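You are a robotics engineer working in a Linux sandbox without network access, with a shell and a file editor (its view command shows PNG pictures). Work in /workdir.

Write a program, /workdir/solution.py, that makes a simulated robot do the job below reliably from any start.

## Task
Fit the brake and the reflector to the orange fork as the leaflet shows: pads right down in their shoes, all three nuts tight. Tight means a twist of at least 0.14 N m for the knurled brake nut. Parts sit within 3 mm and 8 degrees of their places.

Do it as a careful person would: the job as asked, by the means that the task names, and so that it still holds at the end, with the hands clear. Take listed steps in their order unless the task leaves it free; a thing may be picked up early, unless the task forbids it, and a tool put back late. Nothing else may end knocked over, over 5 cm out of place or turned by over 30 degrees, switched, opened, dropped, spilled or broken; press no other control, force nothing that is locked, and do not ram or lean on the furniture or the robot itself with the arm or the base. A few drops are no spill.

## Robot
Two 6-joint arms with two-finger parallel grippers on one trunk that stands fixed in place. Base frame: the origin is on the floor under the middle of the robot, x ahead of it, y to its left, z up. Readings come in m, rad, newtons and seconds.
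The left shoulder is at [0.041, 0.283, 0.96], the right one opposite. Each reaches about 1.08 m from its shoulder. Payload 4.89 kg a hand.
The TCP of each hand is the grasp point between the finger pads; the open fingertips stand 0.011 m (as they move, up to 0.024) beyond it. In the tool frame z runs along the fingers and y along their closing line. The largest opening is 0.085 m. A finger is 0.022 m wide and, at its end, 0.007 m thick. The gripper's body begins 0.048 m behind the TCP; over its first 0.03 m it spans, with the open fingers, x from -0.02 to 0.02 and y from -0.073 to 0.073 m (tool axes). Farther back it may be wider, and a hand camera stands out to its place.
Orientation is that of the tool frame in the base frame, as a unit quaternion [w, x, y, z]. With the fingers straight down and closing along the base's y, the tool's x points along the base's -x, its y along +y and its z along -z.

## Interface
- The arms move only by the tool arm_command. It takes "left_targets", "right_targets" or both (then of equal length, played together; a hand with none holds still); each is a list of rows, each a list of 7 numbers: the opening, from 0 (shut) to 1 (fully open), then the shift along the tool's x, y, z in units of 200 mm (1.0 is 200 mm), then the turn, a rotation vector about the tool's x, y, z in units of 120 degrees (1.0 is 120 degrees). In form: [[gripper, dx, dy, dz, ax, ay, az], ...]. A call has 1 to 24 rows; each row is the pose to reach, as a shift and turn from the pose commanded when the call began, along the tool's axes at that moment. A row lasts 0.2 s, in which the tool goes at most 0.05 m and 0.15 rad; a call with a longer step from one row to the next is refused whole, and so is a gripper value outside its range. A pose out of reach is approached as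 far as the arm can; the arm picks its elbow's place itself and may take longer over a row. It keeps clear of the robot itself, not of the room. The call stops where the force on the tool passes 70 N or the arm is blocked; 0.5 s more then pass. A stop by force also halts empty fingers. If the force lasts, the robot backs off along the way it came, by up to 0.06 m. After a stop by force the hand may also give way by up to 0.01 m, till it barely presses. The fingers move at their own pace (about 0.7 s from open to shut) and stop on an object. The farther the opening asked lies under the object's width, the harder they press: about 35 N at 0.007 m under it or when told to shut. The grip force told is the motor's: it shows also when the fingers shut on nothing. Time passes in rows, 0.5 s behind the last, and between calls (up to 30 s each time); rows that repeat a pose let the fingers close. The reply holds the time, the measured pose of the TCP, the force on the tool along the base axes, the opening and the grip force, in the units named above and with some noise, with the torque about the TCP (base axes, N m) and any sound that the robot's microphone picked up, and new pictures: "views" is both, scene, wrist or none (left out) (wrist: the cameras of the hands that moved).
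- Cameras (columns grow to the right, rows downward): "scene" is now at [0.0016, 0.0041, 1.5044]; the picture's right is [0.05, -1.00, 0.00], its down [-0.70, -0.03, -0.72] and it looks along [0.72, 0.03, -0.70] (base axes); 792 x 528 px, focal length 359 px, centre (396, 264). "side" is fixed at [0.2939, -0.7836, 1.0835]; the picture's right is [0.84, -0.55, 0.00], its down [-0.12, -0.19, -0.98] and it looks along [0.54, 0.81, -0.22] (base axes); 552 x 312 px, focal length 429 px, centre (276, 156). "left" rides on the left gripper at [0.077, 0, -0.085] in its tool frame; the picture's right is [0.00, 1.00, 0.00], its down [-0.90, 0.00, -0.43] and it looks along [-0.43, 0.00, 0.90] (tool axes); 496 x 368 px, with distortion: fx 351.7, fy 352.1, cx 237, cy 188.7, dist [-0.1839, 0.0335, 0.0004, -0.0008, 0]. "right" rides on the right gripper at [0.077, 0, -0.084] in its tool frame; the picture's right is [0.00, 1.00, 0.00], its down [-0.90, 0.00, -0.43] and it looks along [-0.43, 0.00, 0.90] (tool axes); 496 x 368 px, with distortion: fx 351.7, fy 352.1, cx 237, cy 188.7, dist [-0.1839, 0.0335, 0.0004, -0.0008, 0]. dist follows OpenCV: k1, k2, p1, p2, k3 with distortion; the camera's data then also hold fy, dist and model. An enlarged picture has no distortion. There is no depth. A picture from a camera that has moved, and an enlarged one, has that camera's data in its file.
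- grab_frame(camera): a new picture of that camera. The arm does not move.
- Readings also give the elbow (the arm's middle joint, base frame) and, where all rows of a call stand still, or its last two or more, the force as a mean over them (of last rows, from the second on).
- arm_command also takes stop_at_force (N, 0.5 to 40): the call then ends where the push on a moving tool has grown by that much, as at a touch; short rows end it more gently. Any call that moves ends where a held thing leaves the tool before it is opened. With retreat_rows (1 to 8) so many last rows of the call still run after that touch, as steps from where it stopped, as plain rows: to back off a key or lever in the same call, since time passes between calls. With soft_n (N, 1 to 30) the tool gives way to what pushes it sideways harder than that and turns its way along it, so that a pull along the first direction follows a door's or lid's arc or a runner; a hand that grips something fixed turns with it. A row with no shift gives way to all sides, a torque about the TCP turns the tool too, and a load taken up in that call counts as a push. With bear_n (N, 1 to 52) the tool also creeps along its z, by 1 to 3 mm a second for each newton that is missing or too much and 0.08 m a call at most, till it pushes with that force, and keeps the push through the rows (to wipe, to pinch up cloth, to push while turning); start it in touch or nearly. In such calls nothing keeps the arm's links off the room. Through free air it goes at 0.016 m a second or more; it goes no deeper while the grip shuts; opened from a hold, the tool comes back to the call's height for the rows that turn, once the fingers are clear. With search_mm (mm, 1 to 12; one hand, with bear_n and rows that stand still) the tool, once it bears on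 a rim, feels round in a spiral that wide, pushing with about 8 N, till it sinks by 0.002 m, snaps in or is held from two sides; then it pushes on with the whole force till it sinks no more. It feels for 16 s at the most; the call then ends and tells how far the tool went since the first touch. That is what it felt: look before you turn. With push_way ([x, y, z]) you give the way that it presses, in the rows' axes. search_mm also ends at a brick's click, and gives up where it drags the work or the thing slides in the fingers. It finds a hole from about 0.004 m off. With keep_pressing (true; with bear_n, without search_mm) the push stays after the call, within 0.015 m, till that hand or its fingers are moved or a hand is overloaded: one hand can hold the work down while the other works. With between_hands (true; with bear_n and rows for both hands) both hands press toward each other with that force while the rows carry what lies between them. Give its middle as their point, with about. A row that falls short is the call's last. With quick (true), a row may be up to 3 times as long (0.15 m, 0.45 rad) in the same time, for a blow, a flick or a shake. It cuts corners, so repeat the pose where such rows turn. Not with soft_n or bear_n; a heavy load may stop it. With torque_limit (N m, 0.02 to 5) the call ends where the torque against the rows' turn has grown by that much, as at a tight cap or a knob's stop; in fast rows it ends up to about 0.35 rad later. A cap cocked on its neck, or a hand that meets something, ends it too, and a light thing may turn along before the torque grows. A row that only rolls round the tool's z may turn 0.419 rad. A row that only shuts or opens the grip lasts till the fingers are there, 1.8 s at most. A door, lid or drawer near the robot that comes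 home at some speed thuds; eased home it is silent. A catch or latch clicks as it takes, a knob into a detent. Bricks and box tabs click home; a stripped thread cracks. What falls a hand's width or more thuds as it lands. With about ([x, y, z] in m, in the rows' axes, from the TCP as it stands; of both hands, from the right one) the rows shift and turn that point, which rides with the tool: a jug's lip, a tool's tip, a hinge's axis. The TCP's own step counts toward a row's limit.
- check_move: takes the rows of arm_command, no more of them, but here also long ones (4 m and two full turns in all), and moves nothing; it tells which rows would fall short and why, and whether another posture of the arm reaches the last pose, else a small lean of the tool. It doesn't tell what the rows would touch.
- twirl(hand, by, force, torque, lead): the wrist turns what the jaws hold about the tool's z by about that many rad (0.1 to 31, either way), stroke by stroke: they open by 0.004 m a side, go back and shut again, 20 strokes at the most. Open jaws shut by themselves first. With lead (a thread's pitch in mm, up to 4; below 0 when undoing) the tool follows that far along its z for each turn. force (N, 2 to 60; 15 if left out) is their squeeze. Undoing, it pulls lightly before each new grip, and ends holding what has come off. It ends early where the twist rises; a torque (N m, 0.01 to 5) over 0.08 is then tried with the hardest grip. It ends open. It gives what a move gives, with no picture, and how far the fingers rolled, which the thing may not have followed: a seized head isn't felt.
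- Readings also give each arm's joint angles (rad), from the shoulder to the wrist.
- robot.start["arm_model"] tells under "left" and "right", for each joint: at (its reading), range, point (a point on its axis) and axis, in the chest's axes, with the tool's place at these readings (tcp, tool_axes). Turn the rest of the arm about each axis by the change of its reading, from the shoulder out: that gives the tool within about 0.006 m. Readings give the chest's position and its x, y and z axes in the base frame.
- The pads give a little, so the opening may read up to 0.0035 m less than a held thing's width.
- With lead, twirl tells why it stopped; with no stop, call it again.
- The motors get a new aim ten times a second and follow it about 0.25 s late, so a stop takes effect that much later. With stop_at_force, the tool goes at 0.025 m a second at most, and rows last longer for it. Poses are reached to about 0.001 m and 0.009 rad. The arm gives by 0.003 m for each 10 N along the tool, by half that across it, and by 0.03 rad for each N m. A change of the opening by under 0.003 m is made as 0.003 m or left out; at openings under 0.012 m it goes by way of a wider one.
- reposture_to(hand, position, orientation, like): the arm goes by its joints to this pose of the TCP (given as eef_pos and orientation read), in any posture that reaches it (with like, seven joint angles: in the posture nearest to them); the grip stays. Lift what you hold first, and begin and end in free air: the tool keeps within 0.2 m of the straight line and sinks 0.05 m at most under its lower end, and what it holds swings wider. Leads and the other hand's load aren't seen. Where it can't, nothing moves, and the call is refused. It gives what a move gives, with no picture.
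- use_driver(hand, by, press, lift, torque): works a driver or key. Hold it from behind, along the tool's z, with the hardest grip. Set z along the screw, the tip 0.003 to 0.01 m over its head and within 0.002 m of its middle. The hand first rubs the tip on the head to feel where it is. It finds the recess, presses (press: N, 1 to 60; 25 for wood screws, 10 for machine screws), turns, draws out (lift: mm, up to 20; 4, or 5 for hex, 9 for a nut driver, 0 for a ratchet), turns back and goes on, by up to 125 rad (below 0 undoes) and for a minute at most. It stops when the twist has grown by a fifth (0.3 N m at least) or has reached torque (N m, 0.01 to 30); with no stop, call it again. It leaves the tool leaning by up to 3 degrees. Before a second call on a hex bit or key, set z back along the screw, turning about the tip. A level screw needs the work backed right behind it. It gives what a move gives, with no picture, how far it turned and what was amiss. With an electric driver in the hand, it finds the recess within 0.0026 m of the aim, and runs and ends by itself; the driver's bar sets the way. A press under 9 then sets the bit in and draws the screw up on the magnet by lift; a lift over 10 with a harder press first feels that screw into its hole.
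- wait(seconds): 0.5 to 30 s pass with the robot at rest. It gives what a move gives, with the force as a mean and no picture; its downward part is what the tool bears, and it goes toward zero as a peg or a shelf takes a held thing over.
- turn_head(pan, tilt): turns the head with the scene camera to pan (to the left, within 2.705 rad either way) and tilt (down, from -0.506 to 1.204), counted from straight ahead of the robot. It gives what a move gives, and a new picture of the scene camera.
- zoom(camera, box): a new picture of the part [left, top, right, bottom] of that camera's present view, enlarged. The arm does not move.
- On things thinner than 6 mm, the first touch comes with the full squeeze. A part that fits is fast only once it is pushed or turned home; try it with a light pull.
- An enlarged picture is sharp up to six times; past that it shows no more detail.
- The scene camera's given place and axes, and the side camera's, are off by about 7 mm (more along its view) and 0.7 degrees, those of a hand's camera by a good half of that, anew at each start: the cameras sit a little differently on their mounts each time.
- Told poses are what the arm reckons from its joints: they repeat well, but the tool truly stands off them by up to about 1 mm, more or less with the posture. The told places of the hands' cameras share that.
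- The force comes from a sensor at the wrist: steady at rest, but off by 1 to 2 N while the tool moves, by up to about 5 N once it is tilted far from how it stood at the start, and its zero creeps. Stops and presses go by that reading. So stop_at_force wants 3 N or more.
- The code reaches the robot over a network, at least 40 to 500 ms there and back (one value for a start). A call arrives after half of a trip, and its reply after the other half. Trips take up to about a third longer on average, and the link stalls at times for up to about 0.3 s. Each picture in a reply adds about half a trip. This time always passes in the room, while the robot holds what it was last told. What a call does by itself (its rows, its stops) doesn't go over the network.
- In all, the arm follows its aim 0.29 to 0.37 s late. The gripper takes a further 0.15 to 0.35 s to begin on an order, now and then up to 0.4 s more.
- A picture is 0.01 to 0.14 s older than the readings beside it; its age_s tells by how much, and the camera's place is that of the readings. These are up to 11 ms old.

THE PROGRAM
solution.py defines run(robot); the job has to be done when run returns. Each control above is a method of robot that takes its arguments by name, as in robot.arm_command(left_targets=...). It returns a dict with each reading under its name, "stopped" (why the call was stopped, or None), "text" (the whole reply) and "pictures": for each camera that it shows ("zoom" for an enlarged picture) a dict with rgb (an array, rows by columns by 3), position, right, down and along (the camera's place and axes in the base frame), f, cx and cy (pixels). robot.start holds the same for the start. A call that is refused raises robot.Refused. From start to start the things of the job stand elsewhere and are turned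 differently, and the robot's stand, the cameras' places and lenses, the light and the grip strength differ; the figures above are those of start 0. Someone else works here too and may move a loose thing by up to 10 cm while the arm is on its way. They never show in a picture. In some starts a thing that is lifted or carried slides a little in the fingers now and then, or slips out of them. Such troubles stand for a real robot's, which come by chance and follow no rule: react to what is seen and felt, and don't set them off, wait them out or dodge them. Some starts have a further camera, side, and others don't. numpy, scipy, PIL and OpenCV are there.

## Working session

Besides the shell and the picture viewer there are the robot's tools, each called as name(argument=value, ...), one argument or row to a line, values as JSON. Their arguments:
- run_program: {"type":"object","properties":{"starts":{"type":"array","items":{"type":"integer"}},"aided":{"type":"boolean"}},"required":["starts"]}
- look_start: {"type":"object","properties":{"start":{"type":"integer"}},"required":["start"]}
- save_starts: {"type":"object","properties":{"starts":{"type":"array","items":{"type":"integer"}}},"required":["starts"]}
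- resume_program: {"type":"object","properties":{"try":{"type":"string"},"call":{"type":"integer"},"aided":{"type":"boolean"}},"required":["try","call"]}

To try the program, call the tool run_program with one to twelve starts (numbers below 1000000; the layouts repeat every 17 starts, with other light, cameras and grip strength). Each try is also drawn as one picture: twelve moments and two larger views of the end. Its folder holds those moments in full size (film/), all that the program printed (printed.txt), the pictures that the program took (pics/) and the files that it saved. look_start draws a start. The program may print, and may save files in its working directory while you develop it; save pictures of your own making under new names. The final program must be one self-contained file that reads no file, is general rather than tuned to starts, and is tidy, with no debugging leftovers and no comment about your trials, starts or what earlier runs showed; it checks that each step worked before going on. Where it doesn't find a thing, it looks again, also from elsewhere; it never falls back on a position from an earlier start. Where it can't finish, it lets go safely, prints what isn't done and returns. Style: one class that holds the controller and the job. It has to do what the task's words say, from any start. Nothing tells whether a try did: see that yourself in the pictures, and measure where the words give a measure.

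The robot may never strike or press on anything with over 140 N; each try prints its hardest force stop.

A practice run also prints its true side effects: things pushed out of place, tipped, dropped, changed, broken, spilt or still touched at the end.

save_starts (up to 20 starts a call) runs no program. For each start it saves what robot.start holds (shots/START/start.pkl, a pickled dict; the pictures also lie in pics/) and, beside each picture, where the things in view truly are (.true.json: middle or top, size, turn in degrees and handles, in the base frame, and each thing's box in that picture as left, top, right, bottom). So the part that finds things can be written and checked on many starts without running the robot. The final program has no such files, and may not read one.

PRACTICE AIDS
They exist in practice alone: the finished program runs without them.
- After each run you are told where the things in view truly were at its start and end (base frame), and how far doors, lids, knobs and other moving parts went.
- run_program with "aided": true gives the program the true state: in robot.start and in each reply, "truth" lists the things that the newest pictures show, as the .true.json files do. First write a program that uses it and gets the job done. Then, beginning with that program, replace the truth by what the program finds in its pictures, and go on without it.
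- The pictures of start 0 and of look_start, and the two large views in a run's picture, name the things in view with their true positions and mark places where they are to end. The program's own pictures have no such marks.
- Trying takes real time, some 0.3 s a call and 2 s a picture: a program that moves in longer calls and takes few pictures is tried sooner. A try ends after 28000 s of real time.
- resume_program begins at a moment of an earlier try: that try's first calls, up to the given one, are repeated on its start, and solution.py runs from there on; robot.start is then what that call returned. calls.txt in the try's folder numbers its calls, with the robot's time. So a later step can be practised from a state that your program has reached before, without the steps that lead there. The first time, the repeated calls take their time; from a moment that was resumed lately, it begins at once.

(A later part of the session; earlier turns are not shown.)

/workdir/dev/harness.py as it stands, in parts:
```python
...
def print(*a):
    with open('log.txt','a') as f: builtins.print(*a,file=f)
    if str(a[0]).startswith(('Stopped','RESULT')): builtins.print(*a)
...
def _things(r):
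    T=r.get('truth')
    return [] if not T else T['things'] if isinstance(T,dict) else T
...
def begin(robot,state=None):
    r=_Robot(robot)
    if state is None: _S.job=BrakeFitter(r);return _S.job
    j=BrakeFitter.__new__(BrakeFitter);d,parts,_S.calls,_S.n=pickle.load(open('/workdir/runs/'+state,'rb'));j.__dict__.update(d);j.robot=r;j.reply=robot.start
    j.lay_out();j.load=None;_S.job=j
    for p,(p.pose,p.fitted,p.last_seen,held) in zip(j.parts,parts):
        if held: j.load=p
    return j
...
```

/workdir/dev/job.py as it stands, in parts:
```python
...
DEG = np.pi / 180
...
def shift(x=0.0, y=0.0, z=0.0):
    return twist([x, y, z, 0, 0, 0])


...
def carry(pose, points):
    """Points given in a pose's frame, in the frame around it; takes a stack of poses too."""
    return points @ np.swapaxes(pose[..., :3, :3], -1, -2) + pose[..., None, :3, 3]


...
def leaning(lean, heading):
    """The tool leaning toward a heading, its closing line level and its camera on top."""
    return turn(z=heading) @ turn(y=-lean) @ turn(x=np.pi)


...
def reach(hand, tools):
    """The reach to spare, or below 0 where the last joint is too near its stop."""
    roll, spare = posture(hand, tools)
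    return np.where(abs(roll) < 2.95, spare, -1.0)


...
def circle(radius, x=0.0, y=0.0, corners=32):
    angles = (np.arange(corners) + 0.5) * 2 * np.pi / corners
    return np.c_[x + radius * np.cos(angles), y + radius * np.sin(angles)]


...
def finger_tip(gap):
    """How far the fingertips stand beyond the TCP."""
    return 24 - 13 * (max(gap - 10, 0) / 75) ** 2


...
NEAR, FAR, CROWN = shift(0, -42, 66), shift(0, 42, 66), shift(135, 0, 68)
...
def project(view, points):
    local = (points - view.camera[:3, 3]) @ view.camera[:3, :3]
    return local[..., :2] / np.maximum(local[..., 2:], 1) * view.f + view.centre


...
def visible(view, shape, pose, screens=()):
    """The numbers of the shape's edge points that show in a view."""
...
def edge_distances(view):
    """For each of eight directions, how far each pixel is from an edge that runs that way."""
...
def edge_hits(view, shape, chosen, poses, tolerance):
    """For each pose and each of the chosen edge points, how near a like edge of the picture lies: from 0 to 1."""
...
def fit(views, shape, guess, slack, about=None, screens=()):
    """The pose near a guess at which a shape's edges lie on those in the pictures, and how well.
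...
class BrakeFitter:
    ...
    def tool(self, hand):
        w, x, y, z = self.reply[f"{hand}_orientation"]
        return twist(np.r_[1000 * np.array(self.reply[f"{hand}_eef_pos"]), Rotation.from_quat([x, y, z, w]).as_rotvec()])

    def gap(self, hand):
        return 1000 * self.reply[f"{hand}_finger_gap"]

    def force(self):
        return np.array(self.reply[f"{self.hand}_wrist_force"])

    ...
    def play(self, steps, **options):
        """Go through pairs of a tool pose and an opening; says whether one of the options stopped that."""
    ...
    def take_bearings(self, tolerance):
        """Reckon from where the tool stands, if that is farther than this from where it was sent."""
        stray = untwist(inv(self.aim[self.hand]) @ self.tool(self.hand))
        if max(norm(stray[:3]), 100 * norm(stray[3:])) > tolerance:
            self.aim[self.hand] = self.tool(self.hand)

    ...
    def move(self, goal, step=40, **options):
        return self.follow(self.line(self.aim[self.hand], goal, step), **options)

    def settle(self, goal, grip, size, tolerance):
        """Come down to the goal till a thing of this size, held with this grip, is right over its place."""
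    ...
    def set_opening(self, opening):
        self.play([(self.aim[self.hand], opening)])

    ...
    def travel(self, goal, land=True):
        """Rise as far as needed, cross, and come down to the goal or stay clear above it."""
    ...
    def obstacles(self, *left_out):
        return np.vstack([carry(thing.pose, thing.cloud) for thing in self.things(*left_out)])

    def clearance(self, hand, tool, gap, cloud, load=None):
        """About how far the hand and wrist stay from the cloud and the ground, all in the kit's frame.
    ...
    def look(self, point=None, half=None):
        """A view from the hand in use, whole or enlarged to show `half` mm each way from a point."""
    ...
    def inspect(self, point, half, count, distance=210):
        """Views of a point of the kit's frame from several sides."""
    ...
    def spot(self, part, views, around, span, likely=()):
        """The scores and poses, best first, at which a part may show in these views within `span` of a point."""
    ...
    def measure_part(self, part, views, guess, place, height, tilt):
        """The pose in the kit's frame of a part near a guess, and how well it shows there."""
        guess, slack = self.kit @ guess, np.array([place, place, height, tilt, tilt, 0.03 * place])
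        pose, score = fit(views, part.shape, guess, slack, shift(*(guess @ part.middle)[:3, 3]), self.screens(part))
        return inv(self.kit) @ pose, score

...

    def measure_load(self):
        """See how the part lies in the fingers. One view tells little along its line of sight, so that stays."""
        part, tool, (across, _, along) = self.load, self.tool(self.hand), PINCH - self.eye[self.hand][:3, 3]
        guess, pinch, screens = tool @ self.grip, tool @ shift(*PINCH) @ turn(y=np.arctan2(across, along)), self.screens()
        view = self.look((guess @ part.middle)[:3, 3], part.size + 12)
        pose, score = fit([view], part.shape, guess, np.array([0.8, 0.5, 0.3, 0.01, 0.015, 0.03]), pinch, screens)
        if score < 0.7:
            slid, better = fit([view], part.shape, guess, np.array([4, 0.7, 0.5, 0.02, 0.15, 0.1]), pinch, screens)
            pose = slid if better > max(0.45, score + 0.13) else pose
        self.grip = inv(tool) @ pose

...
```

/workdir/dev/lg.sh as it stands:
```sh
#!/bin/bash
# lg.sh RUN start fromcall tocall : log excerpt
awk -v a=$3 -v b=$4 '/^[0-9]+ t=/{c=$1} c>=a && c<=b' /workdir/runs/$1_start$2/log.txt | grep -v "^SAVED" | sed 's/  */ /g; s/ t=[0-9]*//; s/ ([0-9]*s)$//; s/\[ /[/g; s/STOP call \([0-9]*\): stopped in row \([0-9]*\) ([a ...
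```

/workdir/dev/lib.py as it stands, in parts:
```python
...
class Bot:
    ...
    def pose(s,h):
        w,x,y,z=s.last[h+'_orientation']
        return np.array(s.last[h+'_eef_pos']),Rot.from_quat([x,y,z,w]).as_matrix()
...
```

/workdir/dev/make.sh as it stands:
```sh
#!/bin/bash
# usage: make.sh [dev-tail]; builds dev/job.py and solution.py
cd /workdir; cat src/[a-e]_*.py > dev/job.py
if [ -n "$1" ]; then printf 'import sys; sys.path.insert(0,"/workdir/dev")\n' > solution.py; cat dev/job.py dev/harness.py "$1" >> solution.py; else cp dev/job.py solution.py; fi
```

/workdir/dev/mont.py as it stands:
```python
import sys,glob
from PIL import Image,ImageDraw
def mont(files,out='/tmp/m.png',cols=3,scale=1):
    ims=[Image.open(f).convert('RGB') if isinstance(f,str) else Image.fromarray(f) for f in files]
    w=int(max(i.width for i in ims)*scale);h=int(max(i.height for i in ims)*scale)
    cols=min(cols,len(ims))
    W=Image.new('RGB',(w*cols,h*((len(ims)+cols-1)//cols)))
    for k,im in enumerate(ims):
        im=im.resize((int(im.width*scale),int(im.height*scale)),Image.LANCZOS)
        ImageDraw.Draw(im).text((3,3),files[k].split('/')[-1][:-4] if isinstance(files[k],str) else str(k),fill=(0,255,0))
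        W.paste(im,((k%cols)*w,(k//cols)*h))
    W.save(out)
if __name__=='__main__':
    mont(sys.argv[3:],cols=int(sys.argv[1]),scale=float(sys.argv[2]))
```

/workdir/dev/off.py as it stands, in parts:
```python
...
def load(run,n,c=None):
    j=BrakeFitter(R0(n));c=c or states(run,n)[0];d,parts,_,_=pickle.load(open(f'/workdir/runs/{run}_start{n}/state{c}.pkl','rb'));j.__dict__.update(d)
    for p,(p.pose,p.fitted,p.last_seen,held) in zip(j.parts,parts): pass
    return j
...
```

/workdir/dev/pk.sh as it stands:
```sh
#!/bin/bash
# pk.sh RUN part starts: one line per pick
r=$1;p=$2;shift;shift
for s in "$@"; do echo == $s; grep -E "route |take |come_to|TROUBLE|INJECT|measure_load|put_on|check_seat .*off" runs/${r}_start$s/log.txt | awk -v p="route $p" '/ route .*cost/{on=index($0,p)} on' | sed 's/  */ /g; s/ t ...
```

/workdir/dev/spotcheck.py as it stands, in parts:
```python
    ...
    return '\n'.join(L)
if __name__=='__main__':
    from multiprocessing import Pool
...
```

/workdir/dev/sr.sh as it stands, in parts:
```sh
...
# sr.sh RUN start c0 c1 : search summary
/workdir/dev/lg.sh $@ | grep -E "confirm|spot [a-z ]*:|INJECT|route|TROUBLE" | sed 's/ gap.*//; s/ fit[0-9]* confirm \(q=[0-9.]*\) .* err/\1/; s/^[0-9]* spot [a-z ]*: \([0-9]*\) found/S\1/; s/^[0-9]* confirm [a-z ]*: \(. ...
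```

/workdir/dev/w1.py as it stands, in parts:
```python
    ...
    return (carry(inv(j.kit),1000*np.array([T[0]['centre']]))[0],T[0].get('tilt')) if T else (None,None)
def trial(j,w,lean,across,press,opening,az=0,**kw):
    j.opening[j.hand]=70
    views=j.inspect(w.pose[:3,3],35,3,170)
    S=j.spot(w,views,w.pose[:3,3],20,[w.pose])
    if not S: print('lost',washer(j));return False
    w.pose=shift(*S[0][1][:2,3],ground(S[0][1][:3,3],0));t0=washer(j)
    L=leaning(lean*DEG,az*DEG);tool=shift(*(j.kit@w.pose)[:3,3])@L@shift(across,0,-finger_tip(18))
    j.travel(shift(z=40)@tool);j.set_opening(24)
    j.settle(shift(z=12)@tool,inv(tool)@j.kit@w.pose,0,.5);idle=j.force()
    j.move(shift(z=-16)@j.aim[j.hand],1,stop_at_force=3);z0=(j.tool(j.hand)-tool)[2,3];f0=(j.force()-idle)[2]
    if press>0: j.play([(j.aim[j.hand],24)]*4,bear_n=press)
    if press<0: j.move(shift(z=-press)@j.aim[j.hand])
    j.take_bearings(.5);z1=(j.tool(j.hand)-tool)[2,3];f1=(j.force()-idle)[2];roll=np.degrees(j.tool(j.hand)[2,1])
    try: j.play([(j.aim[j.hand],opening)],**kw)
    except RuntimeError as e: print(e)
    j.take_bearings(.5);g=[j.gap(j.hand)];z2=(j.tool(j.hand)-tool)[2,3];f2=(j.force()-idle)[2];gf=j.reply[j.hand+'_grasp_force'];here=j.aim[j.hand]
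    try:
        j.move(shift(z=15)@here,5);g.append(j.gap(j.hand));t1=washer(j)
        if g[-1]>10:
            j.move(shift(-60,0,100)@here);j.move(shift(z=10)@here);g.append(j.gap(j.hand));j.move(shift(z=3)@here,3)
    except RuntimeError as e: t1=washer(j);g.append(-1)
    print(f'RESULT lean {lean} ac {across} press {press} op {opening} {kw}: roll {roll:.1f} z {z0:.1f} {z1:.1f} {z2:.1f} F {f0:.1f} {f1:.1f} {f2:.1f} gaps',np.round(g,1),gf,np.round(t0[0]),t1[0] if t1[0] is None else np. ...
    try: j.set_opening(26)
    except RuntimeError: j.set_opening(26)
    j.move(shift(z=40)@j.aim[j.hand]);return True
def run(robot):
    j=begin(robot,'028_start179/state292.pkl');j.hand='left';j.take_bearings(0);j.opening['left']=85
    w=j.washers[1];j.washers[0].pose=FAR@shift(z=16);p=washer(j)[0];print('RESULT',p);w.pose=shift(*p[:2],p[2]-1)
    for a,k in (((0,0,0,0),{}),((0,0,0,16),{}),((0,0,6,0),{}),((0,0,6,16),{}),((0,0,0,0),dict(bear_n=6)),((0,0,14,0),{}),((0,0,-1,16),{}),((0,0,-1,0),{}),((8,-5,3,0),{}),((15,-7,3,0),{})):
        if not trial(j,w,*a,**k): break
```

```bash
cd /workdir; dev/pk.sh 027 washer 28 31 49 64 | cut -c1-200 | head -40; python3 - <<'E'
s=open('/workdir/dev/w1.py').read()
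s=s.replace("def trial(j,w,lean,across,press,opening,az=0,**kw):","def trial(j,w,lean,across,press,opening,d=0,az=-90,**kw):")
s=s.replace("tool=shift(*(j.kit@w.pose)[:3,3])@L@","tool=shift(*(j.kit@w.pose)[:3,3])@shift(d*np.cos(az*DEG),d*np.sin(az*DEG))@L@")
s=s.replace("        j.move(shift(z=15)@here,5);","        for h in (1,2,3,5):\n            j.move(shift(z=h)@here);print('RESULT   ',h,round((j.tool(j.hand)-tool)[2,3],1),round(j.gap(j.hand),1),j.force()-idle) if lean==0 else 0\n        j.move(shift(z=15)@here,5);")
s=s.replace("op {opening} {kw}","op {opening} d {d} {kw}")
i=s.index("    for a,k in");s=s[:i]+'''    for a,k in (((0,0,6,0),{}),((0,0,10,15),{}),((10,7,6,0),{}),((30,11,6,0,-1.5),{}),((45,11,6,0,0),{}),((45,11,6,0,1),{}),((45,11,6,0,-1),{}),((52,11,6,0,1),{}),((52,11,6,0,2),{})):
        if not trial(j,w,*a,**k): break
'''
open('/workdir/dev/w1.py','w').write(s)
E
dev/make.sh dev/w1.py; cd dev; python3 - <<'E'
from off import *
j=load('028',179,292);w=j.washers[1];w.pose=shift(-36,-84,0);j.washers[0].pose=FAR@shift(z=16);c=j.obstacles(w)
for lean in (0,10,30,45,52,60,66):
  print(lean,[(az,round(j.clearance('left',inv(j.kit)@shift(*(j.kit@w.pose)[:3,3])@shift(z=5)@leaning(lean*DEG,az*DEG)@shift(11,0,-finger_tip(18)),24,c),1).item(),int(reach('left',shift(*(j.kit@w.pose)[:3,3])@leaning(lean*DEG,az*DEG)))) for az in (-90,-60,-30,0,30)])
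E
```

```text
== 28

74 @ 6.04 left w18 fork g[0 -3. 12.] [41 az -51][45 az -37]; q=0.86 [-0.1 -0.9 -2. ] 4/0; q=0.82 [0 -1. -2.] 4/0;82 gap 0.0 F [0. 0.9 3.2];83 T-slide;
99 @ 6.15 left w18 peg g[0 7. 11.] [18 az -16][23 az 98]; q=0.85 [-0.3 -1. -1.4] 6/0; q=0.80 [-0.4 -1. -1.4] 6/0;107 gap 0.0 F [-0.1 -0.4 2.1];108 T-slide;
124 @ 6.05 left w18 peg g[0 -6. 11.] [27 az -27][30 az 90]; q=0.87 [0.2 -0.5 -1.9] 3/0; q=0.83 [0.3 -0.6 -1.9] 3/0;132 gap 0.0 F [-1.2 0.3 3.7];133 T-slide;
149 @ 6.05 left w18 fork g[0 -3. 12.] [40 az -60][45 az -37]; q=0.86 [0.4 -0.2 -2. ] 5/0; q=0.81 [0.3 -0.3 -2. ] 5/0;157 gap 0.0 F [-0.8 0.7 4.2];158 T-slide;
174 @ 6.21 left w18 fork g[0 3. 12.] [42 az -72][45 az -37]; q=0.86 [0.7 -0.3 -1.7] 4/0; q=0.81 [0.8 -0.4 -1.7] 4/0;182 gap 0.0 F [0.5 0.9 3.5];183 T-slide;
199 @ 6.11 left w18 peg g[0 -7. 11.] [17 az -21][23 az 83]; q=0.85 [-0.2 -0.5 -1.3] 7/0; q=0.80 [-0.3 -0.4 -1.4] 7/0;207 gap 0.0 F [0.1 -0.4 2.2];208 T-slide;
224 @ 6.05 left w18 fork g[0 3. 12.] [42 az -58][45 az -37]; q=0.86 [-0.3 -0.3 -1.7] 3/0; q=0.82 [-0.2 -0.3 -1.7] 3/0;234 gap 0.0 F [-0.3 0.4 0.9];235 T-slide;
279 @ 6.08 left w18 peg g[0. -10. 7.] [2 az 59][0 az 94]; q=0.56 [-0.1 -1.2 -1.9] 2/27; q=0.10 [-0.1 -1.2 -1.9] 2/27;289 gap 18.0 F [-0.3 0.1 0.1]; ML q=0.44 [1.4 -1.1 -0.4] 0/26; ML q=0.72 [-2.1 -0.7
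== 31

228 @ 2.02 right w18 fork g[0 5. 9.] [29 az 13][30 az 53]; q=0.41 [0.6 56.2 -9.4] 1/0; q=0.24 [0.5 56.1 -9.4] 1/0;240 gap 13.2 F [-1.2 0.6 3.9];241 T-slide;
285 @ 6.36 left w18 fork g[0 -4. 12.] [37 az 51][37 az -53]; q=0.25 [-1.4 56.5 -12.1] 0/0;294 T-take;338 T-route;374 T-route;382 T-DONE;
550 @ 4.91 left w18 fork g[0 0 7.] [2 az -6][0 az 119]; q=0.87 [-0.7 0 -0.3] 2/0; q=0.83 [-0.7 0 -0.3] 2/0;561 gap 0.0 F [-1.1 0.6 4. ];562 T-slide;
586 @ 4.90 left w18 fork g[0 0 7.] [2 az -38][0 az 119]; q=0.87 [-0.3 0.2 0 ] 2/0; q=0.84 [-0.2 0.2 0 ] 2/0;597 gap 0.0 F [0.9 0.2 3.1];598 T-slide;
620 @ 4.92 left w18 fork g[0 0 7.] [4 az 38][0 az 123]; q=0.83 [-0.5 -0.1 0.1] 4/0; q=0.84 [-0.6 -0.3 0.1] 4/0;632 gap 0.0 F [-0.9 -0.3 3.8];633 T-slide;
657 @ 6.04 left w18 fork g[0 -6. 11.] [28 az 162][30 az 68]; q=0.84 [-0.6 0 -0.3] 2/0; q=0.85 [-0.5 -0.4 -0.3] 2/0;668 gap 0.0 F [1.5 0.5 2.7];669 T-slide;
692 @ 6.14 left w18 fork g[0 4. 12.] [37 az 46][37 az -45]; q=0.85 [-0.1 0.5 0.1] 1/0; q=0.79 [-0.2 0.6 0.1] 1/0;704 gap 0.0 F [-0.3 0.5 0.4];705 T-slide;729 T-route;
751 @ 4.92 left w18 fork g[0 0 7.] [2 az 93][0 az 123]; q=0.82 [-0.6 0.3 0.2] 2/0; q=0.81 [-0.5 0.2 0.2] 2/0;762 gap 0.0 F [0.6 1.7 8.3];763 T-slide;
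== 49

121 @ 6.09 left w18 fork g[0 -4. 12.] [36 az -136][37 az -75]; q=0.80 [0.6 -1. 0 ] 1/0; q=0.81 [0.4 -0.4 0 ] 1/0;131 gap 17.1 F [1.4 0 0.7]; ML q=0.78 [-0.3 0.4 0 ] 0/1;148 seated;148 DONE;
354 @ 5.00 left w18 fork g[0 0 7.] [1 az -164][0 az 102]; q=0.87 [0.8 -0.6 -0.3] 1/0; q=0.80 [0.8 -0.6 -0.3] 1/0;364 gap 0.0 F [-0.9 -0.4 4.2];365 T-slide;
388 @ 6.63 left w18 fork g[0. 10. 7.] [2 az -109][0 az 101]; q=0.85 [0.2 -0.5 -0.1] 2/0; q=0.85 [0.1 -0.4 -0.1] 2/0;398 gap 0.0 F [-0.4 0.2 3.7];399 T-slide;
421 @ 6.08 left w18 fork g[0 7. 11.] [24 az -53][23 az 60]; q=0.88 [0.6 -0.3 -0.2] 2/0; q=0.85 [0.4 -0.4 -0.2] 2/0;431 gap 0.0 F [-2.3 1.6 8.8];432 T-slide;
454 @ 5.00 left w18 fork g[0 0 7.] [2 az -38][0 az 102]; q=0.86 [0.5 -0.9 -0.2] 2/0; q=0.82 [0.5 -0.8 -0.2] 2/0;464 T-take;
472 @ 6.10 left w18 fork g[0 -7. 11.] [24 az -43][23 az 60]; q=0.88 [0. -0.6 -0.1] 2/0; q=0.85 [-0.1 -0.7 -0.1] 2/0;482 T-take;
490 @ 6.17 left w18 fork g[0 -7. 11.] [24 az -43][23 az 60]; q=0.87 [0. -0.4 -0.7] 2/0; q=0.83 [-0.1 -0.4 -0.7] 2/0;500 gap 17.1 F [-1.1 0.3 1.2];502 T-line_up;
548 @ 1.13 left w18 fork g[0 1. 7.] [7 az 2][60 az -75]; q=0.84 [0.8 -0.2 -0.4] 66/117; q=0.83 [0.8 -0.2 -0.4] 66/117;559 gap 17.1 F [-0.6 0.5 0.6]; ML q=0.81 [0.3 -0.6 0.2] 0/177;576 seated;576 DONE;
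== 64

82 @ 6.12 left w18 fork g[0 -6. 11.] [30 az -26][30 az 37]; q=0.87 [-0.3 0.8 -0.4] 0/0; q=0.81 [-0.3 0.8 -0.4] 0/0;91 T-take;
99 @ 6.15 left w18 fork g[0 6. 11.] [30 az -26][30 az 37]; q=0.87 [-0.2 0.9 -0.4] 0/0; q=0.82 [-0.2 0.7 -0.4] 0/0;109 T-take;
151 @ 6.50 right w18 peg g[0 -9. 8.] [10 az 53][8 az 112]; q=0.86 [0.3 0 0.2] 3/0; q=0.82 [0.3 0 0.2] 3/0;162 T-take;
170 @ 6.24 right w18 peg g[0 9. 8.] [10 az 53][8 az 112]; q=0.15 [2.6 -11.4 1.5] 3/0;176 T-take;
195 @ 6.01 left w18 fork g[0 7. 11.] [25 az 48][23 az 30]; q=0.83 [-0.3 0.1 0.1] 3/0; q=0.80 [-0.5 0.2 0.1] 3/0;207 gap 0.0 F [-2.4 1. 7.5];208 T-slide;
228 @ 5.64 left w18 fork g[0 -1. 7.] [3 az -141][7 az -23]; q=0.87 [-0.6 -0.1 0.2] 4/0; q=0.84 [-0.7 -0.1 0.2] 4/0;240 gap 0.0 F [1.1 -1.7 3.7];241 T-slide;
261 @ 6.00 left w18 fork g[0 7. 11.] [26 az 45][23 az 30]; q=0.80 [-1.1 -0.4 -0.5] 3/0; q=0.79 [-1.1 -0.5 -0.5] 3/0;273 gap 0.0 F [-1.5 0.7 4.2];274 T-slide;
294 @ 5.99 left w18 fork g[0 7. 11.] [26 az 28][23 az 30]; q=0.86 [0 0.4 0.3] 3/0; q=0.82 [-0.2 0.4 0.3] 3/0;307 gap 0.0 F [-0.6 0.2 0.2];308 T-slide;
0 [(-90, -9.4, 53), (-60, -11.1, 53), (-30, -10.3, 53), (0, -5.3, 53), (30, -10.6, 53)]
10 [(-90, -9.6, 70), (-60, -8.4, 87), (-30, -6.7, 94), (0, -3.6, 90), (30, -6.2, 76)]
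30 [(-90, -12.2, 97), (-60, -4.7, 143), (-30, 2.6, 160), (0, 6.3, 148), (30, 2.9, 110)]
45 [(-90, -13.3, 109), (-60, -2.9, 166), (-30, 3.4, 187), (0, 5.2, 169), (30, 3.7, 120)]
52 [(-90, -13.3, 111), (-60, -1.4, 170), (-30, 1.2, 191), (0, 0.1, 171), (30, 2.6, 118)]
60 [(-90, -23.7, 112), (-60, -4.1, 166), (-30, 0.2, -1), (0, -4.1, 166), (30, -1.1, 109)]
66 [(-90, -27.5, 111), (-60, -7.5, 157), (-30, -19.3, -1), (0, -19.0, -1), (30, -3.7, 97)]
```

```bash
cd /workdir; sed -i 's/az=-90,/az=0,/; s/((0,0,10,15),{}),((10,7,6,0),{}),/((20,11,6,0,-2),{}),((30,11,6,0,0),{}),/' dev/w1.py; dev/make.sh dev/w1.py
```

```text
(no output)
```

resume_program(
  try="028_start179",
  call=326,
  aided=true,
)

```text
start 179: the program ran to its end; ended at 1244 s after 233 calls; force stops 0; side effects: none; picture: runs/030_start179/film.png
truly, at the start (base frame, m): cradle brake arm middle [0.722, 0.312, 0.743], turned -12.0 degrees; clamp brake arm middle [0.72, -0.15, 0.741], turned -66.0 degrees; brake pad middle [0.76, 0.18, 0.769], turned -90.0 degrees; boss washer middle [0.75, 0.08, 0.752], turned -90.0 degrees; booster sleeve middle [0.805, 0.08, 0.757], turned -90.0 degrees; brake pad middle [0.76, 0.135, 0.769], turned -90.0 degrees; boss washer middle [0.75, 0.032, 0.752], turned -90.0 degrees; booster sleeve middle [0.805, 0.032, 0.757], turned -90.0 degrees; brake booster middle [0.935, 0.359, 0.753], turned -90.0 degrees; white reflector middle [0.935, -0.343, 0.754], turned -90.0 degrees; knurled brake nut middle [0.775, -0.035, 0.756], turned -90.0 degrees; knurled brake nut middle [0.775, -0.085, 0.756], turned -90.0 degrees; knurled brake nut middle [0.775, -0.135, 0.756], turned -90.0 degrees
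truly, at the end (base frame, m): cradle brake arm middle [0.896, -0.033, 0.794], turned -90.0 degrees; clamp brake arm middle [0.975, -0.03, 0.796], turned -88.0 degrees; brake pad middle [0.954, -0.016, 0.802], turned 92.0 degrees; booster sleeve middle [0.805, 0.08, 0.757], turned -90.0 degrees; brake pad middle [0.916, -0.015, 0.802], turned -91.0 degrees; boss washer middle [0.822, 0.049, 0.74], turned 107.0 degrees; booster sleeve middle [0.804, 0.032, 0.757], turned -87.0 degrees; brake booster middle [0.935, 0.359, 0.753], turned -90.0 degrees; white reflector middle [0.935, -0.343, 0.754], turned -90.0 degrees; knurled brake nut middle [0.775, -0.035, 0.756], turned -90.0 degrees; knurled brake nut middle [0.775, -0.085, 0.756], turned -90.0 degrees; knurled brake nut middle [0.775, -0.135, 0.756], turned -90.0 degrees; brake board middle [0.86, 0.015, 0.759], turned -90.0 degrees; fork jig middle [0.935, 0.012, 0.793], turned -90.0 degrees; leaflet middle [1.191, 0.051, 0.863], turned -82.0 degrees
RESULT [-35.74 -83.68   0.05]
RESULT    1 1.1 0.0 [0.6 2.8 8.4]
RESULT    2 1.1 0.0 [1.  2.7 6.5]
RESULT    3 1.1 0.0 [1.9 0.9 5. ]
RESULT    5 1.2 0.0 [0.6 1.5 2.1]
RESULT lean 0 ac 0 press 6 op 0 d 0 {}: roll 0.1 z -0.5 -0.6 1.1 F 0.7 7.1 9.0 gaps [ 0. -1.] 1.3 [-36. -84.   0.] [ 1. -0. -0.] 180
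RESULT lean 20 ac 11 press 6 op 0 d -2 {}: roll -0.1 z -0.4 -0.5 1.0 F -0.2 5.7 6.5 gaps [ 0. -1.] 12.5 [-35. -84.   0.] [1. 1. 0.] 180
RESULT lean 30 ac 11 press 6 op 0 d 0 {}: roll -0.1 z -0.5 -0.7 1.0 F 1.0 6.0 7.7 gaps [ 0. -1.] 12.2 [-34. -83.   0.] [0. 0. 0.] 180
RESULT lean 30 ac 11 press 6 op 0 d -1.5 {}: roll -0.1 z -0.6 -0.7 0.6 F 0.7 5.1 6.8 gaps [ 0. -1.] 12.1 [-34. -83.   0.] [ 1. -0. -0.] 180
RESULT lean 45 ac 11 press 6 op 0 d 0 {}: roll -0.2 z -0.7 -0.6 1.0 F 1.6 4.2 6.5 gaps [ 0. -1.] 12.3 [-30. -83.   0.] [-0. -2. -0.] 180
RESULT lean 45 ac 11 press 6 op 0 d 1 {}: roll 0.2 z -0.6 -0.5 -0.8 F 0.5 3.9 4.0 gaps [0. 0.] 18.1 [-30. -85.   0.] [-0. -7. -0.] 180
RESULT lean 45 ac 11 press 6 op 0 d -1 {}: roll 0.0 z -0.6 -0.5 -0.5 F 1.0 6.1 5.9 gaps [17.6 17.6 17.6] 21.8 [-30. -92.   0.] [ 1. -0. 12.] 180
RESULT lean 52 ac 11 press 6 op 0 d 1 {}: roll 0.1 z -0.7 -0.9 -0.8 F 0.3 4.1 3.8 gaps [ 0. -1.] 12.7 [-30. -91.   0.] [ -5. -22.  -0.] 180
RESULT lean 52 ac 11 press 6 op 0 d 2 {}: roll -0.2 z 12.7 8.5 7.5 F -6.0 -4.0 -7.5 gaps [0. 0.] 17.9 [ -35. -113.    0.] [0. 0. 0.] 180
```

```bash
cd /workdir; cat > dev/w1.py <<'E'
def washer(j):
    r=j.robot.grab_frame(camera=j.hand)
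    T=[t for t in _things(r) if 'washer' in t['name'] and not(abs(t['centre'][0]-.977)<.005 and t['centre'][2]>.81)]
    return (carry(inv(j.kit),1000*np.array([T[0]['centre']]))[0],T[0].get('yaw')) if T else (None,None)
def trial(j,w,lean,d,sink,opening=0,az=0,drag=None,pre=24):
    j.opening[j.hand]=70
    views=j.inspect(w.pose[:3,3],50,3,170)
    S=j.spot(w,views,w.pose[:3,3],40,[w.pose])
    if not S: print('RESULT lost',washer(j));return False
    w.pose=shift(*S[0][1][:3,3]);t0=washer(j)
    L=leaning(lean*DEG,az*DEG);way=np.array([np.cos(az*DEG),np.sin(az*DEG),0]);corner=shift(11,0,-finger_tip(18))
    tool=shift(*(j.kit@w.pose)[:3,3]+d*way)@L@corner
    j.travel(shift(z=40)@tool);v=j.look((j.kit@w.pose)[:3,3],20);w.pose=j.measure_part(w,[v],w.pose,.6,.1,0)[0];P=(j.kit@w.pose)[:3,3]
    tool=shift(*P+d*way)@L@corner
    j.set_opening(pre if drag is None else 0)
    j.settle(shift(z=8)@tool,inv(tool)@j.kit@w.pose,0,.4);idle=j.force()
    j.move(shift(z=-12)@j.aim[j.hand],1,stop_at_force=3)
    def st(): c=(j.tool(j.hand)@inv(corner))[:3,3]-P;return f'[d {c@way:.1f} z {c[2]:.1f} F {(j.force()-idle)[2]:.0f}]'
    a=st()
    if sink: j.move(shift(z=-sink)@j.aim[j.hand])
    b=st()
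    if drag is not None:
        j.move(shift(*(j.kit[:3,:3]@drag))@j.aim[j.hand],10);w.pose=shift(*drag)@w.pose;j.move(shift(z=40)@j.aim[j.hand]);return True
    try: j.play([(j.aim[j.hand],opening)])
    except RuntimeError as e: pass
    c=st();g=[j.gap(j.hand)];here=j.aim[j.hand]
    try:
        if g[-1]>10:
            j.move(shift(z=15)@here,5);g.append(j.gap(j.hand))
            j.move(shift(-60,0,100)@here);j.move(shift(z=10)@here);g.append(j.gap(j.hand));t1=washer(j);j.move(shift(z=3)@here,3)
        else: t1=washer(j)
    except RuntimeError as e: t1=washer(j);g.append(-1)
    print(f'RESULT lean {lean} d {d} sink {sink} op {opening}: {a}{b}{c} gaps',np.round(g,1),t1[0] if t1[0] is None else np.round(t1[0]-t0[0]),t0[1],t1[1])
    try: j.set_opening(26)
    except RuntimeError: j.set_opening(26)
    j.move(shift(z=40)@j.aim[j.hand]);return True
def run(robot):
    j=begin(robot,'028_start179/state292.pkl');j.hand='left';j.take_bearings(0);j.opening['left']=85
    w=j.washers[1];j.washers[0].pose=FAR@shift(z=16);p=washer(j)[0];w.pose=shift(*p[:2],p[2]-1)
    trial(j,w,30,0,2,drag=np.array([-190,-12,0]));trial(j,w,30,0,2,drag=np.array([0,-40,0]))
    for a in TRIALS:
        if not trial(j,w,*a): break
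TRIALS=[(l,d,1.5) for l in (45,60) for d in (-1,0,1,2)]+[(0,-11,1.5),(20,-1,1.5),(20,1,1.5),(32,0,1.5),(32,1,1.5)]
E
dev/make.sh dev/w1.py
```

```text
(no output)
```

resume_program(
  try="028_start179",
  call=326,
  aided=true,
)

```text
start 179: the program crashed; ended at 806 s after 37 calls; force stops 1, the hardest at 72 N; side effects: br board is still touched; picture: runs/031_start179/film.png
truly, at the start (base frame, m): cradle brake arm middle [0.722, 0.312, 0.743], turned -12.0 degrees; clamp brake arm middle [0.72, -0.15, 0.741], turned -66.0 degrees; brake pad middle [0.76, 0.18, 0.769], turned -90.0 degrees; boss washer middle [0.75, 0.08, 0.752], turned -90.0 degrees; booster sleeve middle [0.805, 0.08, 0.757], turned -90.0 degrees; brake pad middle [0.76, 0.135, 0.769], turned -90.0 degrees; boss washer middle [0.75, 0.032, 0.752], turned -90.0 degrees; booster sleeve middle [0.805, 0.032, 0.757], turned -90.0 degrees; brake booster middle [0.935, 0.359, 0.753], turned -90.0 degrees; white reflector middle [0.935, -0.343, 0.754], turned -90.0 degrees; knurled brake nut middle [0.775, -0.035, 0.756], turned -90.0 degrees; knurled brake nut middle [0.775, -0.085, 0.756], turned -90.0 degrees; knurled brake nut middle [0.775, -0.135, 0.756], turned -90.0 degrees
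truly, at the end (base frame, m): cradle brake arm middle [0.897, -0.033, 0.794], turned -90.0 degrees; clamp brake arm middle [0.974, -0.03, 0.796], turned -88.0 degrees; brake pad middle [0.954, -0.016, 0.802], turned 92.0 degrees; booster sleeve middle [0.805, 0.08, 0.757], turned -90.0 degrees; boss washer middle [0.846, 0.144, 0.74], turned 121.0 degrees; booster sleeve middle [0.805, 0.032, 0.757], turned -90.0 degrees; brake booster middle [0.935, 0.358, 0.753], turned -90.0 degrees; white reflector middle [0.935, -0.343, 0.754], turned -90.0 degrees; knurled brake nut middle [0.775, -0.035, 0.756], turned -90.0 degrees; knurled brake nut middle [0.775, -0.085, 0.756], turned -90.0 degrees; knurled brake nut middle [0.775, -0.135, 0.756], turned -90.0 degrees; brake board middle [0.86, 0.015, 0.759], turned -90.0 degrees; fork jig middle [0.935, 0.012, 0.793], turned -90.0 degrees; yellow jersey middle [1.1, 0.576, 0.769], its own corners (two of the hem, then the upper outer ends) [[1.105, 0.656, 0.736], [1.123, 0.58, 0.735], [1.002, 0.559, 0.735], [1.173, 0.636, 0.737]], the middle of its top edge [1.047, 0.484, 0.736], 17% lying open; laundry crate middle [1.09, 0.585, 0.775], turned 180.0 degrees; leaflet middle [1.191, 0.051, 0.863], turned -82.0 degrees
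Traceback (most recent call last):
  File "solution.py", line 1689, in run
    trial(j,w,30,0,2,drag=np.array([-190,-12,0]));trial(j,w,30,0,2,drag=np.array([0,-40,0]))
                                                  ~~~~~^^^^^^^^^^^^^^^^^^^^^^^^^^^^^^^^^^^^^
  File "solution.py", line 1665, in trial
    j.settle(shift(z=8)@tool,inv(tool)@j.kit@w.pose,0,.4);idle=j.force()
    ~~~~~~~~^^^^^^^^^^^^^^^^^^^^^^^^^^^^^^^^^^^^^^^^^^^^^
  File "solution.py", line 718, in settle
    self.follow(self.line(self.aim[self.hand], shift(z=4) @ aim) + [shift(z=2) @ aim, aim])
    ~~~~~~~~~~~^^^^^^^^^^^^^^^^^^^^^^^^^^^^^^^^^^^^^^^^^^^^^^^^^^^^^^^^^^^^^^^^^^^^^^^^^^^^
  File "solution.py", line 703, in follow
    return self.play([(pose, self.opening[self.hand]) for pose in poses], **options)
           ~~~~~~~~~^^^^^^^^^^^^^^^^^^^^^^^^^^^^^^^^^^^^^^^^^^^^^^^^^^^^^^^^^^^^^^^^
  File "solution.py", line 692, in play
    raise RuntimeError(self.reply["stopped"])
RuntimeError: stopped in row 2 (left hand): the force on the tool passed its limit at 72 N (the readings are from after the stop); the commanded pose is now the measured one
```

```bash
cd /workdir; python3 - <<'E'
s=open('/workdir/dev/w1.py').read()
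s=s.replace("""    j.opening[j.hand]=70
    views=j.inspect(w.pose[:3,3],50,3,170)
    S=j.spot(w,views,w.pose[:3,3],40,[w.pose])
    if not S: print('RESULT lost',washer(j));return False
    w.pose=shift(*S[0][1][:3,3]);t0=washer(j)
""","""    j.opening[j.hand]=70
    j.inspect(w.pose[:3,3],50,1,220);t0=washer(j);w.pose=shift(*t0[0]-[0,0,1])
    views=j.inspect(w.pose[:3,3],30,2,170)
    w.pose=shift(*j.measure_part(w,views,w.pose,2,1,0)[0][:3,3])
""")
s=s.replace("    trial(j,w,30,0,2,drag=np.array([-190,-12,0]));trial(j,w,30,0,2,drag=np.array([0,-40,0]))","    for g in ((-130,-92),(-225,-95),(-225,-135)): trial(j,w,30,-6,4,drag=np.array([*g,0.]))")
s=s.replace("    if drag is not None:\n","    if drag is not None:\n        drag=(drag-w.pose[:3,3])*[1,1,0];print('RESULT drag',drag,b)\n")
open('/workdir/dev/w1.py','w').write(s)
E
dev/make.sh dev/w1.py
```

```text
(no output)
```

resume_program(
  try="028_start179",
  call=326,
  aided=true,
)

```text
start 179: the program ran to its end; ended at 1521 s after 373 calls; force stops 0; side effects: none; picture: runs/032_start179/film.png
truly, at the start (base frame, m): cradle brake arm middle [0.722, 0.312, 0.743], turned -12.0 degrees; clamp brake arm middle [0.72, -0.15, 0.741], turned -66.0 degrees; brake pad middle [0.76, 0.18, 0.769], turned -90.0 degrees; boss washer middle [0.75, 0.08, 0.752], turned -90.0 degrees; booster sleeve middle [0.805, 0.08, 0.757], turned -90.0 degrees; brake pad middle [0.76, 0.135, 0.769], turned -90.0 degrees; boss washer middle [0.75, 0.032, 0.752], turned -90.0 degrees; booster sleeve middle [0.805, 0.032, 0.757], turned -90.0 degrees; brake booster middle [0.935, 0.359, 0.753], turned -90.0 degrees; white reflector middle [0.935, -0.343, 0.754], turned -90.0 degrees; knurled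 brake nut middle [0.775, -0.035, 0.756], turned -90.0 degrees; knurled brake nut middle [0.775, -0.085, 0.756], turned -90.0 degrees; knurled brake nut middle [0.775, -0.135, 0.756], turned -90.0 degrees
truly, at the end (base frame, m): cradle brake arm middle [0.9, -0.032, 0.794], turned -92.0 degrees; clamp brake arm middle [0.979, -0.03, 0.796], turned -89.0 degrees; brake pad middle [0.958, -0.016, 0.802], turned 91.0 degrees; booster sleeve middle [0.806, 0.08, 0.757], turned -90.0 degrees; boss washer middle [0.861, 0.216, 0.74], turned 167.0 degrees; booster sleeve middle [0.806, 0.032, 0.757], turned -90.0 degrees; brake booster middle [0.936, 0.359, 0.753], turned -90.0 degrees; white reflector middle [0.935, -0.343, 0.754], turned -90.0 degrees; knurled brake nut middle [0.776, -0.035, 0.756], turned -90.0 degrees; knurled brake nut middle [0.775, -0.085, 0.756], turned -90.0 degrees; knurled brake nut middle [0.775, -0.135, 0.756], turned -90.0 degrees; brake board middle [0.861, 0.015, 0.759], turned -90.0 degrees; fork jig middle [0.94, 0.013, 0.793], turned -91.0 degrees; leaflet middle [1.191, 0.051, 0.863], turned -82.0 degrees; yellow jersey middle [1.1, 0.576, 0.769], its own corners (two of the hem, then the upper outer ends) [[1.105, 0.656, 0.736], [1.123, 0.58, 0.735], [1.002, 0.559, 0.735], [1.173, 0.636, 0.737]], the middle of its top edge [1.047, 0.484, 0.736], 17% lying open; laundry crate middle [1.09, 0.585, 0.775], turned 180.0 degrees
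RESULT drag [-94.45  -7.4    0.  ] [d -5.5 z 2.3 F 6]
RESULT drag [-106.01   -4.76    0.  ] [d -5.6 z 2.7 F 7]
RESULT drag [-28.92 -42.58   0.  ] [d -5.9 z 2.5 F 7]
RESULT lean 45 d -1 sink 1.5 op 0: [d -0.7 z 0.2 F 1][d -0.7 z 0.3 F 4][d -0.5 z 0.2 F 3] gaps [0.] [ 0. 10.  0.] 113.0 117.0
RESULT lean 45 d 0 sink 1.5 op 0: [d -0.0 z 0.1 F 1][d -0.1 z -0.0 F 4][d -0.4 z 0.0 F 4] gaps [0.] [ 1. 17.  0.] 117.0 163.0
RESULT lean 45 d 1 sink 1.5 op 0: [d 0.7 z 0.9 F 1][d 0.7 z 0.9 F 4][d 0.8 z 1.0 F 4] gaps [17.2 17.2 17.2] [ 2. -0.  8.] 163.0 163.0
RESULT lean 45 d 2 sink 1.5 op 0: [d 2.2 z 0.9 F 1][d 2.1 z 0.8 F 4][d 2.2 z 1.0 F 4] gaps [17.2 17.2 17.2] [ 0. -0.  8.] 163.0 164.0
RESULT lean 60 d -1 sink 1.5 op 0: [d -1.9 z 0.8 F 0][d -2.0 z 0.9 F 5][d -2.2 z 0.5 F 4] gaps [0.] [1. 7. 0.] 164.0 167.0
RESULT lean 60 d 0 sink 1.5 op 0: [d -1.0 z 3.6 F 0][d -1.1 z 3.2 F 1][d -1.1 z 3.1 F 0] gaps [0.] [0. 0. 0.] 167.0 167.0
RESULT lean 60 d 1 sink 1.5 op 0: [d 0.2 z 7.7 F 0][d 0.3 z 6.9 F 2][d 0.1 z 5.9 F -1] gaps [0.] [0. 0. 0.] 167.0 167.0
RESULT lean 60 d 2 sink 1.5 op 0: [d 1.4 z 7.5 F -2][d 1.4 z 7.2 F 0][d 1.7 z 6.0 F -2] gaps [0.] [0. 1. 0.] 167.0 167.0
RESULT lean 0 d -11 sink 1.5 op 0: [d -11.9 z 7.8 F -5][d -11.7 z 7.8 F -1][d -11.5 z 6.6 F -3] gaps [0.] [0. 1. 0.] 167.0 167.0
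RESULT lean 20 d -1 sink 1.5 op 0: [d -1.2 z 2.4 F -1][d -1.1 z 2.5 F 4][d -1.1 z 2.5 F 4] gaps [0.] [3. 1. 0.] 167.0 167.0
RESULT lean 20 d 1 sink 1.5 op 0: [d 1.3 z 3.1 F 1][d 1.4 z 3.1 F 3][d 1.2 z 2.5 F 3] gaps [0.] [ 1. -0. -0.] 168.0 168.0
RESULT lean 32 d 0 sink 1.5 op 0: [d -0.1 z 0.7 F 1][d -0.1 z 0.7 F 4][d -0.1 z 0.9 F 4] gaps [17.2 17.2 17.2] [ 0. -0.  8.] 168.0 168.0
RESULT lean 32 d 1 sink 1.5 op 0: [d 1.1 z 0.9 F 1][d 1.1 z 0.9 F 5][d 0.8 z 1.1 F 4] gaps [17.2 17.2 17.2] [ 0. -0.  8.] 167.0 167.0
```

```bash
cd /workdir; dev/lg.sh 028 48 121 670 | grep -v measure_loose | egrep -v "find_kit|0 found|recover|search|STOP|measure_base|bear_down|slide :|line_up :" | grep -v "check_seat q=0.[12]" | sed 's/ F \[[^]]*\]//; s/measure_load/ML/; s/ fit[0-9]*//' | cut -c1-150 | awk '/ML/{if(p){print; p=0; next} p=1; h=$0; next} {if(p){print h;p=0} print}' | head -90
```

```text
121 check_seat cradle arm: off [-0.3 0.1 0.8 0.3 2.5 0.8] gap 70.5
121 put_on cradle arm: gap 70.5
121 route pad: cost 0.96 left w12.0 seat clamp arm g[0. -1. 60.] [lean 15 az -180 camz 0.3 spare 175][lean 16 az 10 camz 0.3 spare 48]
 come_to q=0.69 [0.3 -0.7 -0.1 -0.1 0.1 -0.3] err [0.4 -0.4 -0.9] dyaw -0 tilt 0/0
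 come_to q=0.76 [0.5 0.7 0 0 0 0 ] err [-0.2 0.1 -0.9] dyaw -0 tilt 0/0
132 take pad: gap 11.6
 SOUND call 134: None
134 TROUBLE in line_up: the pad is not where it should be
149 spot pad: 1 found gap 85.1
157 spot pad: 2 found gap 85.1
157 confirm pad: True gap 85.1
157 route pad: cost 6.80 right w12.0 seat pocket g[0. 8. 48.] [lean 9 az -30 camz -0.1 spare 46][lean 60 az 0 camz 0.9 spare 112]
 come_to q=0.67 [1.2 0.3 0.6 -0.5 -0.9 -0.2] err [-0.3 0.4 0.2] dyaw 0 tilt 70/69
 come_to q=0.84 [-0.2 -0.4 0 0 0. 0.1] err [0.1 0.2 0.2] dyaw 0 tilt 70/69
166 take pad: gap 10.4
 ML q=0.59 [-0.2 0.6 0.1 -1.1 0.5 0.1] err [0.5 0.3 0.5] dyaw -1 tilt 1/1
183 insert : False gap 10.4 h 17.7
 ML q=0.66 [-0.4 -0.1 0.1 0.6 0.1 -1.2] err [0.1 0.6 0.8] dyaw 1 tilt 0/1
194 insert : True gap 10.4 h 1.5
 check_seat q=0.68 [-1.7 0 1.2 0.2 0.3 -0.6] err [-0.1 0.2 1.2] dyaw -0 tilt 0/0
200 check_seat pad: off [0.1 1.9 1.2 0.3 -0.2 -0.6] gap 69.5
200 route pad: cost 1.12 right w12.0 seat clamp arm g[0. -1. 60.] [lean 22 az 0 camz 0.4 spare 67][lean 24 az 7 camz 0.4 spare 50]
 come_to q=0.74 [0.6 -0.4 0.2 -0.6 -0.2 -0.2] err [0.3 0.7 1.4] dyaw -1 tilt 0/0
 come_to q=0.64 [0.1 0.1 0 0 0 0.1] err [0.2 0.8 1.4] dyaw -0 tilt 0/0
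215 take pad: gap 11.6
 ML q=0.43 [0. -0.2 0 0. 0.6 -6.6] err [-1.3 0.4 1.8] dyaw -11 tilt 5/4
232 insert : False gap 11.2 h 48.2
 ML q=0.37 [0.5 0.5 0 -0.1 0.3 -6.2] err [-0.6 0.4 0.6] dyaw -11 tilt 5/4
251 insert : False gap 10.8 h 44.5
 ML q=0.41 [0.1 0.6 0 0 -0.2 -7.1] err [-0.4 0.4 0.9] dyaw -9 tilt 5/3
270 insert : False gap 10.8 h 48.4
 ML q=0.40 [0.5 0.5 0 -0.1 -0.2 -8.5] err [-1.1 0.2 1.8] dyaw -7 tilt 5/3
292 insert : False gap 10.8 h 44.5
 ML q=0.34 [-0.2 0.2 0 0 0.7 -3.2] err [-1.5 0.5 0.7] dyaw -12 tilt 4/3
309 insert : False gap 11.2 h 48.3
 ML q=0.36 [-0.2 0.4 0 0 0.5 -2.9] err [-1.6 0.4 1.1] dyaw -12 tilt 4/3
328 insert : False gap 11.2 h 48.2
 ML q=0.50 [1.8 0.5 0 0 -1.1 -11. ] err [-2.8 -0.6 0.9] dyaw -3 tilt 3/1
354 insert : False gap 11.2 h 15.6
 ML q=0.54 [0.6 0.2 0 -0.1 -0.3 -2.3] err [-2.8 0.8 2. ] dyaw -1 tilt 0/4
369 insert : False gap 11.2 h 15.0
 ML q=0.50 [0.2 0.5 0 -0.1 -0.2 -2.2] err [-2.6 0.7 1.2] dyaw -1 tilt 0/4
385 insert : False gap 11.2 h 15.1
 ML q=0.47 [0.3 0.6 0 -0.1 5. -0.7] err [-1.8 3.2 1.2] dyaw -1 tilt 5/4
400 insert : False gap 11.2 h 14.4
 ML q=0.55 [-0.6 -0.3 0 0. -0.2 -1.5] err [-2.5 0.1 1.3] dyaw -0 tilt 1/4
416 insert : False gap 11.2 h 14.4
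 ML q=0.47 [-0.1 0.4 0 -0.4 10.9 1. ] err [-0.5 6. 1.7] dyaw -2 tilt 11/5
434 insert : False gap 11.2 h 14.0
440 TROUBLE in check_seat: the pad is not where it should be
457 spot pad: 2 found gap 85.1
465 spot pad: 2 found gap 85.1
465 confirm pad: True gap 85.1
465 route pad: cost 2.37 left w7.9 seat clamp arm g[-1. 0 67.] [lean 22 az 50 camz -0.3 spare 283][lean 50 az -88 camz 0.8 spare 67]
 come_to q=0.76 [0. 0 -1.4 -0.1 0.3 -0.2] err [0 -0.3 -0.1] dyaw -180 tilt 69/111
 come_to q=0.74 [0. 0 0 0 0 -0.1] err [0. -0.3 -0.1] dyaw -180 tilt 69/111
476 take pad: gap 7.6
 ML q=0.34 [-0.3 0.1 0 -0.2 -4.2 -2.2] err [-4. -2.9 0.7] dyaw -177 tilt 7/174
493 insert : False gap 7.6 h 48.7
 ML q=0.36 [0.8 -0.4 0 -0.1 -6. -0.4] err [-4.5 -3.4 0.7] dyaw -178 tilt 9/174
514 insert : False gap 7.6 h 48.6
 ML q=0.43 [0.9 1.4 0 0.4 -9.4 3.7] err [-6.6 -2.3 1.4] dyaw 177 tilt 12/175
532 insert : False gap 7.6 h 48.9
 ML q=0.39 [1.3 0.8 0 0 -8.9 1.2] err [-6.1 -2. 1.6] dyaw 179 tilt 12/175
550 insert : False gap 7.6 h 48.5
 ML q=0.51 [1.9 1.8 0 0.9 -13.2 3.6] err [-9. -1.8 2.8] dyaw 177 tilt 16/176
567 insert : False gap 7.6 h 49.0
 ML q=0.42 [0.1 0.7 0 -0.3 2.9 -0.4] err [0.6 -2.1 -0.1] dyaw -180 tilt 1/176
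584 insert : False gap 7.6 h 49.3
 ML q=0.53 [4.5 -0.1 0 -0.3 -0.4 -0.5] err [-8.8 0.5 -8.4] dyaw -179 tilt 69/110
605 insert : True gap 7.6 h 2.0
 check_seat q=0.33 [0.8 -1.5 -0.6 0.2 0 -1.2] err [-8.8 -0.7 -7.3] dyaw -173 tilt 69/119
 check_seat q=0.33 [1.1 -1. -4.8 1.1 -0.5 0.2] err [-9.3 -0.4 -7.5] dyaw -169 tilt 70/119
611 TROUBLE in check_seat: the pad is not where it should be
625 spot pad: 1 found gap 85.1
633 spot pad: 2 found gap 85.1
633 confirm pad: True gap 85.1
633 route pad: cost 3.27 left w7.9 seat clamp arm g[-1. 0 67.] [lean 17 az 31 camz -0.1 spare 294][lean 50 az -89 camz 0.8 spare 67]
 come_to q=0.75 [-0.1 -0.1 0.2 0.2 -1. 0.4] err [-0.1 -0.9 -0.3] dyaw -177 tilt 61/119
 come_to q=0.79 [-0.2 0 0. 0 0. -0.3] err [-0.2 -1. -0.3] dyaw -178 tilt 61/119
643 take pad: gap 7.6
 ML q=0.41 [0.1 0.3 0 0 -2.7 1.9] err [-2. -1. -0.4] dyaw 180 tilt 6/176
663 insert : True gap 7.6 h 1.4
 check_seat q=0.72 [-0.3 0.1 1.2 -0.2 -0.6 -0.1] err [-0.6 -0.4 -1. ] dyaw -179 tilt 3/177
669 check_seat pad: off [0.1 0 1.2 -0.6 0.2 -0.1] gap 70.5
669 put_on pad: gap 70.5
669 put_on clamp arm: gap 70.5
669 route pad: cost 0.79 left w7.9 seat cradle arm g[6. 0 60.] [lean 7 az -90 camz 0.1 spare 241][lean 5 az -85 camz 0.1 spare 32]
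 come_to q=0.75 [1.8 0.4 1. -0.4 -0.2 -0.6] err [0.4 -0.7 -0.9] dyaw -0 tilt 0/0
 come_to q=0.74 [0. 0.4 0 0 0 -0.2] err [0 -0.7 -0.9] dyaw -0 tilt 0/0
```

```bash
cd /workdir/dev; cat > dbg3.py <<'E'
from off import *
def ld(f):
    V,shape,guess,slack,about,screens=pickle.load(open(f'/workdir/runs/{f}.pkl','rb'))
    for v in V: v.image=cv2.GaussianBlur(np.log(v.rgb.astype('f4')+25),(0,0),.7)
    return V,shape,guess,slack,about,screens
if __name__=='__main__':
  A=[];B=[]
  for f in sys.argv[1:]:
    V,shape,guess,slack,about,screens=ld(f);v=V[0];T,q=fit(V,shape,guess,slack,about,screens)
    k=visible(v,shape,T,screens);uv=project(v,carry(T,shape.points[k]));h=edge_hits(v,shape,k,T[None],.4)[0]
    c=(uv.min(0)+uv.max(0))/2;a=(c-[45,70]).astype(int).clip(0);U=4
    im=cv2.resize((255*(v.rgb/255.)**.6).astype('u1')[a[1]:a[1]+140,a[0]:a[0]+90],None,fx=U,fy=U,interpolation=cv2.INTER_CUBIC);A.append(im.copy())
    e=cv2.resize(np.uint8(edge_distances(v).min(0)==0)[a[1]:a[1]+140,a[0]:a[0]+90],None,fx=U,fy=U,interpolation=0)>0;im[e]=im[e]*.4+150
    for (x,y),s in zip((uv-a+.5)*U,h): cv2.circle(im,(int(x),int(y)),3,(0,255,0) if s>.5 else (0,0,255),-1)
    B.append(im)
  mont(A+B,cols=len(A),scale=1)
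E
python3 dbg3.py 028_start79/f057 028_start67/f052 028_start48/f091 028_start48/f180
```

```text
(no output)
```

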